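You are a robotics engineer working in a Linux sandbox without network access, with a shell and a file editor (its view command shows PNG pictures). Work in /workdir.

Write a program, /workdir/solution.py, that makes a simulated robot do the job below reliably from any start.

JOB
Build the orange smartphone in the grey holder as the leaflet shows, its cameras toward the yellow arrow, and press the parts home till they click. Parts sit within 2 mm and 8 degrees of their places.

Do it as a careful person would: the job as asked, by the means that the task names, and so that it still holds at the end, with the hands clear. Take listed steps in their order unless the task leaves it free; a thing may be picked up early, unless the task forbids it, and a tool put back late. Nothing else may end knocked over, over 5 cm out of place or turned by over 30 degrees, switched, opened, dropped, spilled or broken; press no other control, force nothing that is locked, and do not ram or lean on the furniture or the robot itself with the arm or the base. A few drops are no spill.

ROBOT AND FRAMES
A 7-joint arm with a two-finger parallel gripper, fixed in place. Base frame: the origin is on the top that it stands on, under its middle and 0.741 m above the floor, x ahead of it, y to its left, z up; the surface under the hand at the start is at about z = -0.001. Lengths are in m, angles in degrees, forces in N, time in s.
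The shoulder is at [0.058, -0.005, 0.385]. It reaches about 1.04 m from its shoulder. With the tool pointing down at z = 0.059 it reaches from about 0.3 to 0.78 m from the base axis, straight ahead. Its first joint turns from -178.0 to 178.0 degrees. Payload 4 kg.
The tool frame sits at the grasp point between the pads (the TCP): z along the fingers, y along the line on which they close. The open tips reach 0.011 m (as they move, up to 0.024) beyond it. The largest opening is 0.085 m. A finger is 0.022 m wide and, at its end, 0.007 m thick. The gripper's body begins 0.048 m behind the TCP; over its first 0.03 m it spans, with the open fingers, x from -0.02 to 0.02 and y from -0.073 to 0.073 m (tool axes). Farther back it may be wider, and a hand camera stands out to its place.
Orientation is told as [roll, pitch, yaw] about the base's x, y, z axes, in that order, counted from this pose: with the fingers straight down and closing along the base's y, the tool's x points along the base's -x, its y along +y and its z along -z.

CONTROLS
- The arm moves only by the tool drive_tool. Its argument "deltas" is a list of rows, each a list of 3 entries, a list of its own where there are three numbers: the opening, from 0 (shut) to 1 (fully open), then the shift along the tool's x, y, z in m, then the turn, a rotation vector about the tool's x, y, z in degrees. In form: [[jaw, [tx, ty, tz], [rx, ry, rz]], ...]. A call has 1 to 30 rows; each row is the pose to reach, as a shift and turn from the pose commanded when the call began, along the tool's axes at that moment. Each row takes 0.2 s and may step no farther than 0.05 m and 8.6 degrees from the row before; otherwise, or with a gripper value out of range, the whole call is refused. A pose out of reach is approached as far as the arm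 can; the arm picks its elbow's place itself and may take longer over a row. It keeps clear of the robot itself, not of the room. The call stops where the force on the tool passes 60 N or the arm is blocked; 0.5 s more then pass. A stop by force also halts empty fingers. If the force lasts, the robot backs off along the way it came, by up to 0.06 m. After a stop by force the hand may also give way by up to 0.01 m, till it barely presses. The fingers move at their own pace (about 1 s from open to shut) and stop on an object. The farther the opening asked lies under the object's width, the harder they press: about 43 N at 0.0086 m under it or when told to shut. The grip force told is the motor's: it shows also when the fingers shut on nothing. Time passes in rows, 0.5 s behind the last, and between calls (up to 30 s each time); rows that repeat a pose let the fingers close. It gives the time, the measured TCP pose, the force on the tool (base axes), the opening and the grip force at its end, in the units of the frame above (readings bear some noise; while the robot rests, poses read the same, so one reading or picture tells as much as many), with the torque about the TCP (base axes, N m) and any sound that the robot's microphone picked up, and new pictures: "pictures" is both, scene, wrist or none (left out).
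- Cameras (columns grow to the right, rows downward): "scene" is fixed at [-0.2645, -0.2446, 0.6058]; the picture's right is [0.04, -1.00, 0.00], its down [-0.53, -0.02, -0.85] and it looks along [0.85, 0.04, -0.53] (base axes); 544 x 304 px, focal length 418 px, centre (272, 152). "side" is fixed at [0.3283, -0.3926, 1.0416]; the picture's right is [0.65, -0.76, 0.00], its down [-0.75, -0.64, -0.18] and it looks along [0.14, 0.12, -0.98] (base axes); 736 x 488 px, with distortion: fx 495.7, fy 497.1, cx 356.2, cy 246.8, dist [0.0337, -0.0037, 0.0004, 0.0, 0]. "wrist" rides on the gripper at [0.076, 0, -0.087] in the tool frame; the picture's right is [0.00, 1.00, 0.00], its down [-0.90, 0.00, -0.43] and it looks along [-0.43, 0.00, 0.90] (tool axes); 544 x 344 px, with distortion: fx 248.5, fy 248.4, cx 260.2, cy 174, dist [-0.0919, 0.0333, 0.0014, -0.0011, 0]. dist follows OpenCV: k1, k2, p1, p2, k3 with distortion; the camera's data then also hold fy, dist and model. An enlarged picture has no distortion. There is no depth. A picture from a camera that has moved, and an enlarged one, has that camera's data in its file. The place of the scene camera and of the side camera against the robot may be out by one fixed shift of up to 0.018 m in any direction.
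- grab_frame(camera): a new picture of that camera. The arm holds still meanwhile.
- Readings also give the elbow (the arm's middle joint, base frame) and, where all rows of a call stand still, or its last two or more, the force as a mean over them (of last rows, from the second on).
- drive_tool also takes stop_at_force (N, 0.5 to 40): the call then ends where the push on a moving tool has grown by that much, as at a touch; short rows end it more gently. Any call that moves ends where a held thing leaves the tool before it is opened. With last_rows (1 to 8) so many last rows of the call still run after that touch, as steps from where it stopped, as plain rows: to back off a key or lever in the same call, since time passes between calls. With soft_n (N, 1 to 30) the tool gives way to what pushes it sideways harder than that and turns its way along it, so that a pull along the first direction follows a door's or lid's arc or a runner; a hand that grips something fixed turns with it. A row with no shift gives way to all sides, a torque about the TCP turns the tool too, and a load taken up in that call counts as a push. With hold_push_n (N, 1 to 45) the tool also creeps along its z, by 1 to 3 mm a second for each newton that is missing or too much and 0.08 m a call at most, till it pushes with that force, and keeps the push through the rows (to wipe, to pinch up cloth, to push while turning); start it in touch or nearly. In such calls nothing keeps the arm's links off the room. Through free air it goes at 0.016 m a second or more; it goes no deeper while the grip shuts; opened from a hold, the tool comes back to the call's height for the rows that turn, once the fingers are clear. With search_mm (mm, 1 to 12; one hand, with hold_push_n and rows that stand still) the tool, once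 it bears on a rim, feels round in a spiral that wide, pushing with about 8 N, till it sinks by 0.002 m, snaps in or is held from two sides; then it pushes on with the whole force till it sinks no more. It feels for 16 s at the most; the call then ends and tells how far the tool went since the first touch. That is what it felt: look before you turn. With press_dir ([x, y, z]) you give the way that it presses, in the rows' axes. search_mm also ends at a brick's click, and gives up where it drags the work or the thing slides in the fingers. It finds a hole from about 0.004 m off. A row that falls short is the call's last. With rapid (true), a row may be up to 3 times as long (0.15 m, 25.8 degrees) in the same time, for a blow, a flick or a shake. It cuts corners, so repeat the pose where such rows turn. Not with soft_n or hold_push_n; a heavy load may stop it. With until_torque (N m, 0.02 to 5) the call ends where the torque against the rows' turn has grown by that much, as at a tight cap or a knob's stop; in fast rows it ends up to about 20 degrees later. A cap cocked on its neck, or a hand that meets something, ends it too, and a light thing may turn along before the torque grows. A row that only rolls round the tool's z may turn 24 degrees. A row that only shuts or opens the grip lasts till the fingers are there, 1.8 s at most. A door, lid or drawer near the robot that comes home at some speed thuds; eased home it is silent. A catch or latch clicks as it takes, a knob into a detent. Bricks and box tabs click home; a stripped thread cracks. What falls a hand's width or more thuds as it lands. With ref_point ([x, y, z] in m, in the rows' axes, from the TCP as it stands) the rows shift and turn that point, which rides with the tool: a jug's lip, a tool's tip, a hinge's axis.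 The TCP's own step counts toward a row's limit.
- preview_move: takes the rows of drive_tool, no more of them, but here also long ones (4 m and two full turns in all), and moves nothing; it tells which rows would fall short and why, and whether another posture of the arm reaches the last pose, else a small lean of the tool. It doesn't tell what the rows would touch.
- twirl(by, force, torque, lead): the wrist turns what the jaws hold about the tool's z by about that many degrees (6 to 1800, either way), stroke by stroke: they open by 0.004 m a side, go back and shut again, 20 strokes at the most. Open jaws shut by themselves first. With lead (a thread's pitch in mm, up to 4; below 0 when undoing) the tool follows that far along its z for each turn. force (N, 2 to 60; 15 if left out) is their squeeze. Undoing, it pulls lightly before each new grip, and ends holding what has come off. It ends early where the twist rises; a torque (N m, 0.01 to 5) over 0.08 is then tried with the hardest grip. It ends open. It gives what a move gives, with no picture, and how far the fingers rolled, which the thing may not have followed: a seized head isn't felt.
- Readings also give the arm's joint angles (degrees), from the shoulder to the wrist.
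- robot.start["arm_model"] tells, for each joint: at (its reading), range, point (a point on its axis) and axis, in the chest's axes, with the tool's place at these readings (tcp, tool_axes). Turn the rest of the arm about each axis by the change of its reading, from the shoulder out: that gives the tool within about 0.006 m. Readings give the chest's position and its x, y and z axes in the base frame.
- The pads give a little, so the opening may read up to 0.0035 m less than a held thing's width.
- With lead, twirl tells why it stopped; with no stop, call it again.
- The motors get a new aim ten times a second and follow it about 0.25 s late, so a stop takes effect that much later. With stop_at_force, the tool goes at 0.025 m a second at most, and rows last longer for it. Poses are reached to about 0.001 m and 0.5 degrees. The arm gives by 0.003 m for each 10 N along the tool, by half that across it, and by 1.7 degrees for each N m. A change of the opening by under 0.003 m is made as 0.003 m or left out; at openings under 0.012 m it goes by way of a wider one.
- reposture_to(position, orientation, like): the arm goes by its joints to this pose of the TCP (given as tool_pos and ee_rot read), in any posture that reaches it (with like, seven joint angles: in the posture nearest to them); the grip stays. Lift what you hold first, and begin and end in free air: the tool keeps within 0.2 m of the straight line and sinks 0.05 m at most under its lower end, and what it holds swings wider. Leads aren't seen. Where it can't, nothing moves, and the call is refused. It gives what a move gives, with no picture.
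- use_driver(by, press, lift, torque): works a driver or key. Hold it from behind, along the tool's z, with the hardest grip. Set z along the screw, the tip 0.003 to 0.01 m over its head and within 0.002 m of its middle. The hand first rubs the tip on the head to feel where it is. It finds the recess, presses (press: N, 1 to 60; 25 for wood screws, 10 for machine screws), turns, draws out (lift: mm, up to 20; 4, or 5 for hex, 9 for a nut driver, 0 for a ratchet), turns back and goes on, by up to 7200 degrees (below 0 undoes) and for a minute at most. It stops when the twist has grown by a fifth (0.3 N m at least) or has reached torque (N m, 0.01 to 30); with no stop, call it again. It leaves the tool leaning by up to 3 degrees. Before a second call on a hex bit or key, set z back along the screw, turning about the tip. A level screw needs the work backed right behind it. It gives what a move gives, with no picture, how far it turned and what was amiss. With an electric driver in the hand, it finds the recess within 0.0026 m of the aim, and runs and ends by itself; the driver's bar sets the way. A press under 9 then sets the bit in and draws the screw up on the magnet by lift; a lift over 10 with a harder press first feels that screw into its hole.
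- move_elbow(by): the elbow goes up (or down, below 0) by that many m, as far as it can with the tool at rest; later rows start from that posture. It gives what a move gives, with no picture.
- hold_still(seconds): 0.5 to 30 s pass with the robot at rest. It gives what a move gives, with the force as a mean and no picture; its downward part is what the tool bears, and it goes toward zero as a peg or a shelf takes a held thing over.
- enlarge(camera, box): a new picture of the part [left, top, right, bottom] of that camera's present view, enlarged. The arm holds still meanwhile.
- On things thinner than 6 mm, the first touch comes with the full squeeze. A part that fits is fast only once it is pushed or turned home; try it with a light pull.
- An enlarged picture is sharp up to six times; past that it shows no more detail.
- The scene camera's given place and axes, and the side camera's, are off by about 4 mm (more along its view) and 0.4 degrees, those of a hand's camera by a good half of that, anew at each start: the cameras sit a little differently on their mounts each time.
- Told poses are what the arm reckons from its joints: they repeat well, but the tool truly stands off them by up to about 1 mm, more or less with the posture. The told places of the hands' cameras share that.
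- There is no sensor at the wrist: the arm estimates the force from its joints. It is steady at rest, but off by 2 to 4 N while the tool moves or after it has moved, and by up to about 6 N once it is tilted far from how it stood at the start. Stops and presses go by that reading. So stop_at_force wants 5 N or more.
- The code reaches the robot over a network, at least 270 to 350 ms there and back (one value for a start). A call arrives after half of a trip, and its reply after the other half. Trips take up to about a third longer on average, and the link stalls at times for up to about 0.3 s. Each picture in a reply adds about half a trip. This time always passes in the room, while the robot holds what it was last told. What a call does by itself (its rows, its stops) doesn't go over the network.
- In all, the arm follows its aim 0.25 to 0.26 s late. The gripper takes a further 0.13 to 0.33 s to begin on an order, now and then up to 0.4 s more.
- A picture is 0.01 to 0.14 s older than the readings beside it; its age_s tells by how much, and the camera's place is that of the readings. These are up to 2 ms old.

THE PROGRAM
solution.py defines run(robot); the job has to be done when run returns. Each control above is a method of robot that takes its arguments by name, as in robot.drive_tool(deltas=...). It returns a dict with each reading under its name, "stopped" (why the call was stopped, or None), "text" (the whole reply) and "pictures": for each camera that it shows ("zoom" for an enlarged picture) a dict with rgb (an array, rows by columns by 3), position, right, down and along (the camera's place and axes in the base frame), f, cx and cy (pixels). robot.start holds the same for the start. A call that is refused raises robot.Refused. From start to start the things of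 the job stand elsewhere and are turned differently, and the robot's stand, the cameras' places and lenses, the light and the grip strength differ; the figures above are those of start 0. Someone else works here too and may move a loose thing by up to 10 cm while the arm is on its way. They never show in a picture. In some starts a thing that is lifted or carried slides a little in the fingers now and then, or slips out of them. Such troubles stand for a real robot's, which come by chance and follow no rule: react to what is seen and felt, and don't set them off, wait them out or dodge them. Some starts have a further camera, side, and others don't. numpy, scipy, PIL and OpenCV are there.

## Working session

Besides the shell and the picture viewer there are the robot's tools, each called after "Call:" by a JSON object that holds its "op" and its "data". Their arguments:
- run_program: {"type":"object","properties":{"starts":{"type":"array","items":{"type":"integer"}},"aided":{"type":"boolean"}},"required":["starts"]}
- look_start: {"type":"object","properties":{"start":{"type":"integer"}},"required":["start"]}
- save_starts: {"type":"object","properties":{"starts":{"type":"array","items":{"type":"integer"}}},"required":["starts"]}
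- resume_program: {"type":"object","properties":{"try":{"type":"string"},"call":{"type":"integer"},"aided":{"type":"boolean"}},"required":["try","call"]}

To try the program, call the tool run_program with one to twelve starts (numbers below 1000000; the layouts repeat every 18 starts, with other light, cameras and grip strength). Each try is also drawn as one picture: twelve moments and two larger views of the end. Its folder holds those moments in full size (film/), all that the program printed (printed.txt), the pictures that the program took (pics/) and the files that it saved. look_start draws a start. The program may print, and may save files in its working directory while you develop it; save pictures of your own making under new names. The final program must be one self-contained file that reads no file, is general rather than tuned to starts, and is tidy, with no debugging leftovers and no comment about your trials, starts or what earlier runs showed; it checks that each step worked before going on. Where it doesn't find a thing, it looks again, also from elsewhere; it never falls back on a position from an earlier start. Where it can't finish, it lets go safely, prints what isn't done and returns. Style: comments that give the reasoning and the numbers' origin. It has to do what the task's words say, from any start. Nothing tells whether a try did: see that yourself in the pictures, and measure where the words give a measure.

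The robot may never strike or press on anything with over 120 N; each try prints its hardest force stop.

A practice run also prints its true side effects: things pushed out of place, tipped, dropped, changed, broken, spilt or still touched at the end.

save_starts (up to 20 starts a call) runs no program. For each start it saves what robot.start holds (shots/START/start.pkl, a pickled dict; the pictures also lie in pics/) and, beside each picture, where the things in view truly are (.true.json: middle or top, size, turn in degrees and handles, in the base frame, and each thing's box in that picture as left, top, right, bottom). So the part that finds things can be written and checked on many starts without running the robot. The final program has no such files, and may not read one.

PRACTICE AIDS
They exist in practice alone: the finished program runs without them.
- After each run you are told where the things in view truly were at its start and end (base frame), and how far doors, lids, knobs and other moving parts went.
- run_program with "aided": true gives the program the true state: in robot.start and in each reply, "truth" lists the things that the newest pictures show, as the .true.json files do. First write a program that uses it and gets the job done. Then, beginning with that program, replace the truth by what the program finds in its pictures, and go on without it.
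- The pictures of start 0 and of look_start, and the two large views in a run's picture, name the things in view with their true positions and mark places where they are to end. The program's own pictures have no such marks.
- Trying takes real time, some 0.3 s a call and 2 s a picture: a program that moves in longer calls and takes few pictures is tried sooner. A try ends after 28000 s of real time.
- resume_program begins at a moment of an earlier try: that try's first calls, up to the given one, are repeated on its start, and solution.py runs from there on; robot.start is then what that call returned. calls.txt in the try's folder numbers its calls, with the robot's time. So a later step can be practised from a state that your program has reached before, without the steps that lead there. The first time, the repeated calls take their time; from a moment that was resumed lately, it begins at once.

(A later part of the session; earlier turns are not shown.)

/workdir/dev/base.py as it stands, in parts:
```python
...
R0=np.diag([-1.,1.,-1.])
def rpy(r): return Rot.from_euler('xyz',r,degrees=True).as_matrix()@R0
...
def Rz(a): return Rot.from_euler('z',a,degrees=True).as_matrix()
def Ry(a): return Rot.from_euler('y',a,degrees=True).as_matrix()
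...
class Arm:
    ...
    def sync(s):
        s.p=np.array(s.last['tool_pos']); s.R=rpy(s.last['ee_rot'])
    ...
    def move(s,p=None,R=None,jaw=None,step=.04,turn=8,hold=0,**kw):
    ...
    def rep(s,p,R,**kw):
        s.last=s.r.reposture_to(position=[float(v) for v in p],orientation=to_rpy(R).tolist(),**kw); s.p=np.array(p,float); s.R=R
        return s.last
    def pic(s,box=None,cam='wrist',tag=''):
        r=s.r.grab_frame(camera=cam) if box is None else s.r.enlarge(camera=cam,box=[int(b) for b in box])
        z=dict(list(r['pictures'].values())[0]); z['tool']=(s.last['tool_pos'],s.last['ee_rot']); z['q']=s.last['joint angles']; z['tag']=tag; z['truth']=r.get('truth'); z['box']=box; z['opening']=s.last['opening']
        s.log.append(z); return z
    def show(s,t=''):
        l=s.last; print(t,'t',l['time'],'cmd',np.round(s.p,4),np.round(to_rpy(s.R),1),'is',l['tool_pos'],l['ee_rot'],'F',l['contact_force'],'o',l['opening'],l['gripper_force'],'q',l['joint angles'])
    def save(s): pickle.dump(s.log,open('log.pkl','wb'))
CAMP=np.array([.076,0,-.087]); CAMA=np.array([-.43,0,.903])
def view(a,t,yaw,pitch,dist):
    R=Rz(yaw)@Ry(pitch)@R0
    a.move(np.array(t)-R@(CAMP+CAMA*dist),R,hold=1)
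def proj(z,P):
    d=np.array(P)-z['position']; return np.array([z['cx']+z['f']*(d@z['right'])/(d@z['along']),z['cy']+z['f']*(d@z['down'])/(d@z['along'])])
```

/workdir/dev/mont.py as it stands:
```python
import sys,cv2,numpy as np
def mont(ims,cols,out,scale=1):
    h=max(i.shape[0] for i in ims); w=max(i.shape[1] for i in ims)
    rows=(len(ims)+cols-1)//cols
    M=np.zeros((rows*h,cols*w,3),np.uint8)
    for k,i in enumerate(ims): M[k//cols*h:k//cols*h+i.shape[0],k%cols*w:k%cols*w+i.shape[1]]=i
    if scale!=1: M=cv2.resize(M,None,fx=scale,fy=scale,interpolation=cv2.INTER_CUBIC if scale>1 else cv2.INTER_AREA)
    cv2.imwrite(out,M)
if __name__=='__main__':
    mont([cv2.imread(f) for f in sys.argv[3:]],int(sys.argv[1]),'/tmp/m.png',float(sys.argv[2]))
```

```bash
cd /workdir; cat >> dev/base.py <<'E'
def zoom(a,P,half,tag):
    R=rpy(a.last['ee_rot']); w=a.r.start['pictures']['wrist']; Rs=rpy(a.r.start['ee_rot']); M=R@Rs.T
    z=dict(position=np.array(a.last['tool_pos'])+M@(w['position']-a.r.start['tool_pos']),right=M@w['right'],down=M@w['down'],along=M@w['along'],f=w['f'],cx=w['cx'],cy=w['cy'])
    u,v=proj(z,P); h=max(28.6,half*z['f']/((np.array(P)-z['position'])@z['along'])); W=h*544/344
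    return a.pic([max(0,u-W),max(0,v-h),min(544,u+W),min(344,v+h)],tag=tag)
E
cat > dev/e2.py <<'E'
def run(robot):
    a=Arm(robot)
    T={t['name']:t for t in robot.start['truth']}
    T['disc']=dict(centre=[.6695,-.341,.004],size=[.012,.012],yaw=-55)
    T['glass']=dict(centre=[.640,-.300,.004],size=[.015,.015],yaw=-55)
    T['ped']=dict(centre=[.691,-.290,.003],size=[.03,.03],yaw=-55)
    a.move([.45,-.2,.25],Rz(36)@R0)
    H=np.array([.5768,-.196,.003])
    for yaw,pitch,d in ((36,25.5,.24),(36,0,.26),(80,10,.25),(126,25.5,.2),(126,0,.2),(126,-15,.2),(126,45,.2),(170,20,.3),(216,25,.35),(290,20,.25),(306,0,.2)):
        view(a,H,yaw,pitch,d); zoom(a,H,.1 if yaw not in (126,306) else .07,'holder')
    a.move(a.p+[0,0,.15]); view(a,H,170,20,.3)
    u=Rz(-52)
    for c in ((.03,.062),(-.03,-.062)):
        P=H+u@[c[0],c[1],.006]
        for yaw,pitch in ((126,25.5),(126,-15),(36,-15),(36,45)):
            view(a,P,yaw,pitch,.17); zoom(a,P,.028,'corner')
    for n,t in T.items():
        P=np.array(t['centre']); y=t['yaw']+90
        if n=='small phone frame': y+=90
        half=max(t['size'][0]/1.58,t['size'][1])/2+.006 if n!='small phone frame' else .046
        for pitch in ((25.5,-20) if np.hypot(*P[:2])<.6 else (0,-25)):
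            view(a,P,y,pitch,.165); zoom(a,P,half,n)
            if n=='small phone frame':
                for cx in (-.015,.015):
                    for cy in (-.044,0,.044): zoom(a,P+Rz(t['yaw'])@[cx,cy,0],.018,'framez')
    a.move([.35,-.3,.1],Rz(36)@R0)
    for j in (1,.75,.5,.25,0):
        a.move(jaw=j); a.show(); a.pic([140,150,380,302],tag='fingers')
    a.pic([215,160,305,217],tag='fingers')
    a.save()
E
cat dev/base.py dev/e2.py > solution.py
```

```text
(no output)
```

Call:
{"op": "run_program", "data": {"starts": [7], "aided": true}}

```text
start 7: the program crashed; ended at 83 s after 63 calls; force stops 0; side effects: ph mat left is still touched; ph frame is still touched; picture: runs/005_start7/film.png
truly, at the start (base frame, m): small phone frame middle [0.394, -0.125, 0.005], turned -54.0 degrees; phone earpiece middle [0.522, 0.006, 0.005], turned -54.0 degrees; headphone jack middle [0.468, 0.078, 0.005], turned -54.0 degrees; sim reader middle [0.395, -0.033, 0.004], turned -54.0 degrees; memory card reader middle [0.368, 0.004, 0.004], turned -54.0 degrees; vibration motor middle [0.351, -0.066, 0.005], turned -54.0 degrees; phone loudspeaker middle [0.596, -0.332, 0.005], turned -55.0 degrees; rear camera middle [0.549, -0.032, 0.005], turned -54.0 degrees; front camera middle [0.494, 0.043, 0.005], turned -54.0 degrees; small main board middle [0.49, -0.053, 0.004], turned -54.0 degrees; large shield middle [0.448, 0.004, 0.004], turned -54.0 degrees; small shield middle [0.419, 0.044, 0.004], turned -54.0 degrees; charging port board middle [0.288, -0.065, 0.005], turned -54.0 degrees; small phone battery middle [0.539, -0.38, 0.005], turned -55.0 degrees; wide board bracket middle [0.453, -0.272, -0.006], turned -25.0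 degrees; narrow antenna bracket middle [0.732, -0.263, 0.002], turned -55.0 degrees
truly, at the end (base frame, m): small phone frame middle [0.303, -0.083, 0.003], turned -55.0 degrees; phone earpiece middle [0.472, 0.016, 0.004], turned -58.0 degrees; headphone jack middle [0.423, 0.091, 0.005], turned -58.0 degrees; sim reader middle [0.342, -0.015, 0.004], turned -57.0 degrees; memory card reader middle [0.317, 0.024, 0.004], turned -58.0 degrees; vibration motor middle [0.297, -0.045, 0.004], turned -58.0 degrees; phone loudspeaker middle [0.596, -0.332, 0.005], turned -55.0 degrees; rear camera middle [0.495, -0.023, 0.005], turned -58.0 degrees; front camera middle [0.447, 0.055, 0.005], turned -57.0 degrees; small main board middle [0.436, -0.04, 0.004], turned -58.0 degrees; large shield middle [0.398, 0.019, 0.004], turned -57.0 degrees; small shield middle [0.371, 0.061, 0.004], turned -57.0 degrees; charging port board middle [0.233, -0.039, 0.005], turned -58.0 degrees; small phone battery middle [0.539, -0.38, 0.005], turned -55.0 degrees; wide board bracket middle [0.451, -0.276, -0.006], turned -25.0 degrees; narrow antenna bracket middle [0.732, -0.263, 0.002], turned -55.0 degrees
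Traceback (most recent call last):
  File "solution.py", line 70, in run
    view(a,P,y,pitch,.165); zoom(a,P,half,n)
                            ~~~~^^^^^^^^^^^^
  File "solution.py", line 48, in zoom
    return a.pic([max(0,u-W),max(0,v-h),min(544,u+W),min(344,v+h)],tag=tag)
           ~~~~~^^^^^^^^^^^^^^^^^^^^^^^^^^^^^^^^^^^^^^^^^^^^^^^^^^^^^^^^^^^
  File "solution.py", line 32, in pic
    r=s.r.grab_frame(camera=cam) if box is None else s.r.enlarge(camera=cam,box=[int(b) for b in box])
                                                     ~~~~~~~~~~~^^^^^^^^^^^^^^^^^^^^^^^^^^^^^^^^^^^^^^
Refused: 345 is not a number from 0 to 344
```

```bash
cd /workdir; cut -c1-400 runs/005_start7/printed.txt | head; cut -c1-150 runs/005_start7/calls.txt | tail -12; cut -c1-150 runs/005_start7/calls.txt | head -28 | tail -12
```

```text
Traceback (most recent call last):
  File "solution.py", line 70, in run
    view(a,P,y,pitch,.165); zoom(a,P,half,n)
                            ~~~~^^^^^^^^^^^^
  File "solution.py", line 48, in zoom
    return a.pic([max(0,u-W),max(0,v-h),min(544,u+W),min(344,v+h)],tag=tag)
51 73.2 s enlarge
52 73.6 s enlarge
53 74.0 s enlarge
54 74.4 s enlarge
55 74.9 s enlarge
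56 75.3 s enlarge
57 75.7 s enlarge
58 77.6 s drive_tool
59 77.9 s enlarge
60 80.1 s drive_tool
61 80.3 s enlarge
62 82.7 s drive_tool
17 22.2 s enlarge
18 24.6 s drive_tool
19 24.8 s enlarge
20 27.9 s drive_tool
21 28.2 s enlarge
22 30.1 s drive_tool
23 30.4 s enlarge
24 32.2 s drive_tool
25 36.8 s drive_tool
26 39.0 s drive_tool
27 39.3 s enlarge
28 41.8 s drive_tool
```

View /workdir/runs/005_start7/film.png

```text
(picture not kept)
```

```bash
cd /workdir
cat >> dev/base.py <<'E'
class Kin:
    def __init__(s,st):
        m=st['arm_model']; C=np.array(st['chest axes']).T; o=np.array(st['chest position'])
        s.at=np.array(m['at']); s.lim=np.array(m['range']); s.pt=np.array(m['point'])@C.T+o; s.ax=np.array(m['axis'])@C.T
        s.ax/=np.linalg.norm(s.ax,axis=1)[:,None]
        s.p=np.array(st['tool_pos']); s.R=rpy(st['ee_rot'])
    def fk(s,q):
        Rs=Rot.from_rotvec(s.ax*np.radians(q-s.at)[:,None]).as_matrix()
        R=np.eye(3); t=np.zeros(3); P=[];A=[]
        for i in range(7):
            P.append(R@s.pt[i]+t); A.append(R@s.ax[i])
            t=t+R@(s.pt[i]-Rs[i]@s.pt[i]); R=R@Rs[i]
        return R@s.p+t,R@s.R,np.array(P),np.array(A)
    def ik(s,p,R):
        w=p-R[:,2]*.31; az=np.degrees(np.arctan2(w[1],w[0]-.06))
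        yaw=np.degrees(np.arctan2(-R[0,1],R[1,1]))
        best=None
        for j7 in {(yaw-az)%360-180}:
            q=np.array([az,40,0,85,0,55,np.clip(j7,-165,165)])
            for it in range(60):
                a,B,P,A=s.fk(q); e=np.r_[p-a,.3*Rot.from_matrix(R@B.T).as_rotvec()]
                if np.linalg.norm(e)<2e-4: return q
                J=np.vstack([np.cross(A,a-P).T,.3*A.T]); W=np.array([1,1,.15,1,1,1,1.])
                W[(q<=s.lim[:,0]+3)|(q>=s.lim[:,1]-3)]=.03
                J=J*W; d=np.degrees(W*(J.T@np.linalg.solve(J@J.T+1e-5*np.eye(6),e)))
                q=np.clip(q+d*min(1,25/np.abs(d).max()),s.lim[:,0]+3,s.lim[:,1]-3)
_move=Arm.move
def move2(s,p=None,R=None,**k):
    p=s.p if p is None else np.array(p,float); R=s.R if R is None else R
    s.sync(); r=_move(s,p,R,**k)
    if np.linalg.norm(np.array(r['tool_pos'])-p)>.005: print(r['text'])
    return r
Arm.move=move2
def view(a,t,yaw,pitch,dist):
    if not hasattr(a,'k'): a.k=Kin(a.r.start)
    R=Rz(yaw)@Ry(pitch)@R0; p=np.array(t)-R@(CAMP+CAMA*dist)
    q=a.k.ik(p,R)
    if q is None: print('noik',yaw,pitch); return False
    if np.abs(q-a.last['joint angles']).max()>50:
        if a.p[2]<.09: a.move(a.p+[0,0,.06])
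        try: a.rep(p+[0,0,.06*(p[2]<.09)],R,like=q.tolist())
        except a.r.Refused as e: print('refused',e); return False
    a.move(p,R,hold=1); a.show(str(np.round(q))); return True
E
python3 - <<'E'
s=open('/workdir/dev/e2.py').read()
s=s.replace("view(a,H,yaw,pitch,d); zoom","view(a,H,yaw,pitch,d) and zoom").replace("view(a,P,yaw,pitch,.17); zoom","view(a,P,yaw,pitch,.17) and zoom").replace("view(a,P,y,pitch,.165); zoom(a,P,half,n)","if not view(a,P,y,pitch,.165): continue\n            zoom(a,P,half,n)").replace("    a.move(a.p+[0,0,.15]); view(a,H,170,20,.3)\n","").replace("a.move([.35,-.3,.1],Rz(36)@R0)","view(a,[.35,-.3,0],36,0,.2)")
s+="    print('\\n'*3000)\n"
open('/workdir/dev/e2.py','w').write(s)
E
cat dev/base.py dev/e2.py > solution.py; python3 - <<'E'
import sys;sys.path.insert(0,'/workdir/dev')
from base import *
for i in (0,1,2,7,11):
    d=pickle.load(open(f'/workdir/shots/{i}/start.pkl','rb')); k=Kin(d)
    print(d['joint angles'],k.ik(k.p,k.R))
print(np.round(k.fk(np.zeros(7))[2],4),np.round(k.fk(np.zeros(7))[3],3),k.fk(np.zeros(7))[:2])
E
```

```text
[-24.8, 40.3, -58.2, 85.1, 34.9, 73.9, 143.1] [  7.31484747  27.99521359  -0.64104004  86.48441835   0.32427032
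  65.37306529 172.        ]
[-12.1, 42.4, 29.7, 79.4, -21.8, 64.0, -135.0] [-2.85600154e+01  4.03561028e+01  4.43904770e-03  7.85274402e+01
 -5.62718561e-03  6.11052347e+01 -1.51460906e+02]
[49.5, 23.9, -7.0, 97.0, 3.3, 59.3, 122.4] [ 5.43801986e+01  2.36266555e+01 -1.76165770e-02  9.71761591e+01
  8.06462469e-03  5.91988905e+01  1.25553004e+02]
[-11.9, 40.0, 29.3, 77.5, -19.9, 67.6, -137.0] [-2.81035098e+01  3.81720580e+01  4.21088341e-03  7.66428535e+01
  2.60673352e-04  6.51556165e+01 -1.51916667e+02]
[-104.0, 30.9, 3.5, 90.6, -2.1, 58.6, -71.9] [-1.06288585e+02  3.09206076e+01 -9.69020081e-03  9.04767751e+01
 -1.72952650e-03  5.85777728e+01 -7.37128633e+01]
[[ 6.0000e-02  0.0000e+00  2.5640e-01]
 [ 6.0000e-02 -5.4000e-03  3.8470e-01]
 [ 6.0000e-02 -1.1700e-02  5.9510e-01]
 [ 6.0000e-02 -5.4000e-03  8.0550e-01]
 [ 6.0000e-02  1.0000e-03  1.0140e+00]
 [ 5.9900e-02  1.2000e-03  1.1199e+00]
 [ 6.0000e-02  1.4000e-03  1.2874e+00]] [[ 0.  0.  1.]
 [ 0.  1.  0.]
 [-0.  0. -1.]
 [ 0.  1. -0.]
 [-0. -0. -1.]
 [ 0.  1. -0.]
 [-0. -0. -1.]] (array([0.05999208, 0.00146128, 1.42916178]), array([[-9.99999984e-01, -1.10032214e-04,  1.40317968e-04],
       [ 1.09999840e-04, -9.99999967e-01, -2.30700130e-04],
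       [ 1.40343348e-04, -2.30684692e-04,  9.99999964e-01]]))
```

Call:
{"op": "run_program", "data": {"starts": [7], "aided": true}}

```text
start 7: the program ran to its end; ended at 346 s after 190 calls; force stops 0; side effects: none; picture: runs/006_start7/film.png
truly, at the start (base frame, m): small phone frame middle [0.394, -0.125, 0.005], turned -54.0 degrees; phone earpiece middle [0.522, 0.006, 0.005], turned -54.0 degrees; headphone jack middle [0.468, 0.078, 0.005], turned -54.0 degrees; sim reader middle [0.395, -0.033, 0.004], turned -54.0 degrees; memory card reader middle [0.368, 0.004, 0.004], turned -54.0 degrees; vibration motor middle [0.351, -0.066, 0.005], turned -54.0 degrees; phone loudspeaker middle [0.596, -0.332, 0.005], turned -55.0 degrees; rear camera middle [0.549, -0.032, 0.005], turned -54.0 degrees; front camera middle [0.494, 0.043, 0.005], turned -54.0 degrees; small main board middle [0.49, -0.053, 0.004], turned -54.0 degrees; large shield middle [0.448, 0.004, 0.004], turned -54.0 degrees; small shield middle [0.419, 0.044, 0.004], turned -54.0 degrees; charging port board middle [0.288, -0.065, 0.005], turned -54.0 degrees; small phone battery middle [0.539, -0.38, 0.005], turned -55.0 degrees; wide board bracket middle [0.453, -0.272, -0.006], turned -25.0 degrees; narrow antenna bracket middle [0.732, -0.263, 0.002], turned -55.0 degrees
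truly, at the end (base frame, m): small phone frame middle [0.394, -0.125, 0.005], turned -54.0 degrees; phone earpiece middle [0.522, 0.006, 0.005], turned -54.0 degrees; headphone jack middle [0.468, 0.078, 0.005], turned -54.0 degrees; sim reader middle [0.395, -0.033, 0.004], turned -54.0 degrees; memory card reader middle [0.368, 0.004, 0.004], turned -54.0 degrees; vibration motor middle [0.351, -0.066, 0.005], turned -54.0 degrees; phone loudspeaker middle [0.596, -0.332, 0.005], turned -55.0 degrees; rear camera middle [0.549, -0.032, 0.005], turned -54.0 degrees; front camera middle [0.494, 0.043, 0.005], turned -54.0 degrees; small main board middle [0.49, -0.053, 0.004], turned -54.0 degrees; large shield middle [0.448, 0.004, 0.004], turned -54.0 degrees; small shield middle [0.419, 0.044, 0.004], turned -54.0 degrees; charging port board middle [0.288, -0.065, 0.005], turned -54.0 degrees; small phone battery middle [0.539, -0.38, 0.005], turned -55.0 degrees; wide board bracket middle [0.453, -0.272, -0.006], turned -25.0 degrees; narrow antenna bracket middle [0.732, -0.263, 0.002], turned -55.0 degrees
```

```bash
cd /workdir; grep . runs/006_start7/printed.txt | cut -c1-260 | awk 'NR<10 || /noik|refused|STOP/ || NR>54'; cat > /tmp/a.py <<'E'
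import pickle,sys,cv2
sys.path.insert(0,'dev')
from mont import mont
L=pickle.load(open('runs/006_start7/log.pkl','rb'))
print([(i,z['tag'][-8:]) for i,z in enumerate(L)])
g=lambda f:[z['rgb'][...,::-1] for z in L if f(z['tag'])]
mont(g(lambda t:t in('holder','corner')),4,'/tmp/m1.png')
mont(g(lambda t:'frame' in t or t=='fingers'),4,'/tmp/m2.png')
x=g(lambda t:not('frame' in t or t in('holder','corner','fingers')))
mont(x[:20],4,'/tmp/m3.png');mont(x[20:],4,'/tmp/m4.png')
E
python3 /tmp/a.py
```

```text
[  -9.   65.    0.   54.   18.   80. -141.] t 3.7 cmd [ 0.6021 -0.1776  0.1318] [ 0.  25.5 36. ] is [0.6013, -0.1781, 0.13] [0.4, 25.9, 35.8] F [1.0, 1.0, 2.5] o 0.0851 0.1 q [1.4, 67.2, 27.4, 53.5, -6.0, 80.0, -128.3]
[ -24.   46.    0.   87.   -0.   47. -120.] t 5.9 cmd [ 0.5478 -0.217   0.1508] [ 0.  0. 36.] is [0.5479, -0.2182, 0.1513] [-0.3, -0.1, 36.2] F [2.9, 0.4, 1.0] o 0.0851 0.0 q [-14.8, 46.7, 15.9, 87.5, -15.5, 47.7, -107.4]
[-16.  49.   0.  84.  13.  47. -93.] t 8.5 cmd [ 0.5756 -0.2028  0.1451] [ 0. 10. 80.] is [0.5758, -0.2017, 0.145] [0.2, 10.0, 80.0] F [0.5, 0.0, 0.2] o 0.0851 0.0 q [-8.8, 48.9, 12.4, 84.4, 0.9, 46.4, -83.6]
[  -4.   48.    7.  111.   78.   13. -122.] t 14.9 cmd [ 0.5584 -0.1707  0.0918] [  0.   25.5 126. ] is [0.5589, -0.1711, 0.0916] [0.0, 25.4, 126.1] F [2.0, 0.0, -0.2] o 0.0851 0.1 q [-4.8, 48.2, 5.7, 111.1, 78.6, 13.9, -122.0]
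[-21.  54.   0.  81.  -0.  44. -32.] t 22.1 cmd [ 0.5827 -0.2041  0.0966] [  0.   0. 126.] is [0.5828, -0.2041, 0.0965] [-0.1, -0.1, 126.0] F [0.7, -0.6, 1.0] o 0.0851 0.0 q [-21.6, 54.3, -0.1, 81.3, 0.0, 44.5, -32.5]
[-26.  66.  -0.  56.  -7.  72. -25.] t 24.0 cmd [ 0.5967 -0.2234  0.0908] [  0. -15. 126.] is [0.5967, -0.2235, 0.0908] [0.1, -15.0, 126.1] F [0.2, -0.5, 2.9] o 0.0851 0.0 q [-27.9, 66.2, -3.8, 55.7, -3.5, 71.5, -26.5]
[  -6.   59.  -15.  122.  120.   56. -172.] t 33.5 cmd [ 0.5421 -0.1482  0.0763] [  0.  45. 126.] is [0.5425, -0.1479, 0.0765] [-0.2, 44.8, 125.7] F [1.3, -0.7, 0.0] o 0.0851 0.2 q [-11.6, 60.9, -21.8, 121.8, 119.3, 61.2, -168.2]
[-24.  35.  -1. 106. -13.  20.  25.] t 46.5 cmd [ 0.5639 -0.1937  0.1939] [  0.  20. 170.] is [0.564, -0.1943, 0.194] [0.2, 19.7, 170.3] F [0.1, 0.3, 0.0] o 0.0851 0.0 q [-25.1, 34.9, -1.9, 106.2, -10.0, 20.0, 22.9]
[-38.  36.  -1.  95. -33.  47.  95.] t 52.6 cmd [ 0.5531 -0.2132  0.2421] [   0.   25. -144.] is [0.5526, -0.213, 0.2423] [0.1, 24.9, -143.8] F [0.2, -1.8, 0.3] o 0.0851 0.0 q [-37.6, 35.6, -1.0, 95.0, -32.8, 46.6, 95.3]
noik 36 45
noik 126.0 25.5
noik 36.0 -20
noik 36.0 -20
noik 36.0 -20
[-41.  64.  -1.  72. -35.  43. -79.] t 326.4 cmd [ 0.6223 -0.3124  0.0623] [ -0. -25.  35.] is [0.6222, -0.3129, 0.0624] [0.0, -25.0, 34.9] F [-0.7, -0.9, -0.3] o 0.0851 0.0 q [-48.5, 65.6, -16.2, 71.3, -15.2, 39.2, -91.3]
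[ -24.   75.    0.   38.   -0.   68. -121.] t 328.7 cmd [ 0.6951 -0.2871  0.065 ] [ 0.  0. 35.] is [0.6956, -0.2861, 0.0657] [-0.2, -0.3, 35.3] F [0.0, -0.3, 1.1] o 0.0851 0.1 q [-23.1, 74.5, 4.9, 38.3, -5.3, 67.1, -118.3]
[-37.  68.  -1.  62. -32.  47. -86.] t 330.8 cmd [ 0.6733 -0.3024  0.0613] [ -0. -25.  35.] is [0.6732, -0.3025, 0.0606] [0.1, -25.0, 34.6] F [0.4, -1.4, -0.2] o 0.0851 0.1 q [-42.4, 68.9, -12.9, 61.6, -17.2, 43.9, -95.0]
[-48.  43.  -0. 113.  -0.  24. -96.] t 336.8 cmd [ 0.3419 -0.3059  0.0936] [ 0.  0. 36.] is [0.3423, -0.3056, 0.0934] [0.0, -0.1, 36.0] F [-0.2, -0.1, 0.9] o 0.0851 0.0 q [-45.8, 43.3, 2.5, 112.9, -4.5, 23.8, -92.3]
 t 337.9 cmd [ 0.3419 -0.3059  0.0936] [ 0.  0. 36.] is [0.3411, -0.3071, 0.0938] [0.1, 0.2, 36.0] F [-0.9, -0.5, 1.0] o 0.0851 0.1 q [-45.6, 43.4, 2.9, 112.7, -4.4, 24.2, -92.4]
 t 339.8 cmd [ 0.3419 -0.3059  0.0936] [ 0.  0. 36.] is [0.3421, -0.3055, 0.0933] [0.0, -0.1, 36.0] F [-0.1, -0.5, 1.0] o 0.0644 0.0 q [-45.7, 43.3, 2.6, 113.0, -4.6, 23.8, -92.2]
 t 341.7 cmd [ 0.3419 -0.3059  0.0936] [ 0.  0. 36.] is [0.342, -0.3055, 0.0932] [0.0, -0.1, 36.0] F [0.0, -0.6, 1.1] o 0.0423 0.0 q [-45.7, 43.3, 2.6, 113.0, -4.6, 23.8, -92.2]
 t 343.6 cmd [ 0.3419 -0.3059  0.0936] [ 0.  0. 36.] is [0.342, -0.3053, 0.0941] [0.0, -0.1, 36.0] F [-0.6, -0.9, 1.1] o 0.0212 0.2 q [-45.7, 43.2, 2.6, 112.9, -4.6, 23.9, -92.2]
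 t 345.4 cmd [ 0.3419 -0.3059  0.0936] [ 0.  0. 36.] is [0.3418, -0.3063, 0.0935] [0.2, 0.4, 36.0] F [-0.2, 0.3, 1.8] o 0.0 32.4 q [-45.1, 43.5, 3.1, 112.6, -4.4, 24.4, -92.5]
[(0, 'holder'), (1, 'holder'), (2, 'holder'), (3, 'holder'), (4, 'holder'), (5, 'holder'), (6, 'holder'), (7, 'holder'), (8, 'holder'), (9, 'holder'), (10, 'holder'), (11, 'corner'), (12, 'corner'), (13, 'corner'), (14, 'corner'), (15, 'corner'), (16, 'corner'), (17, 'corner'), (18, 'ne frame'), (19, 'framez'), (20, 'framez'), (21, 'framez'), (22, 'framez'), (23, 'framez'), (24, 'framez'), (25, 'earpiece'), (26, 'earpiece'), (27, 'one jack'), (28, 'one jack'), (29, 'm reader'), (30, 'm reader'), (31, 'd reader'), (32, 'on motor'), (33, 'dspeaker'), (34, 'dspeaker'), (35, 'r camera'), (36, 'r camera'), (37, 't camera'), (38, 't camera'), (39, 'in board'), (40, 'in board'), (41, 'e shield'), (42, 'e shield'), (43, 'l shield'), (44, 'l shield'), (45, 'rt board'), (46, ' battery'), (47, ' battery'), (48, ' bracket'), (49, ' bracket'), (50, ' bracket'), (51, ' bracket'), (52, 'disc'), (53, 'disc'), (54, 'glass'), (55, 'glass'), (56, 'ped'), (57, 'ped'), (58, 'fingers'), (59, 'fingers'), (60, 'fingers'), (61, 'fingers'), (62, 'fingers'), (63, 'fingers')]
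```

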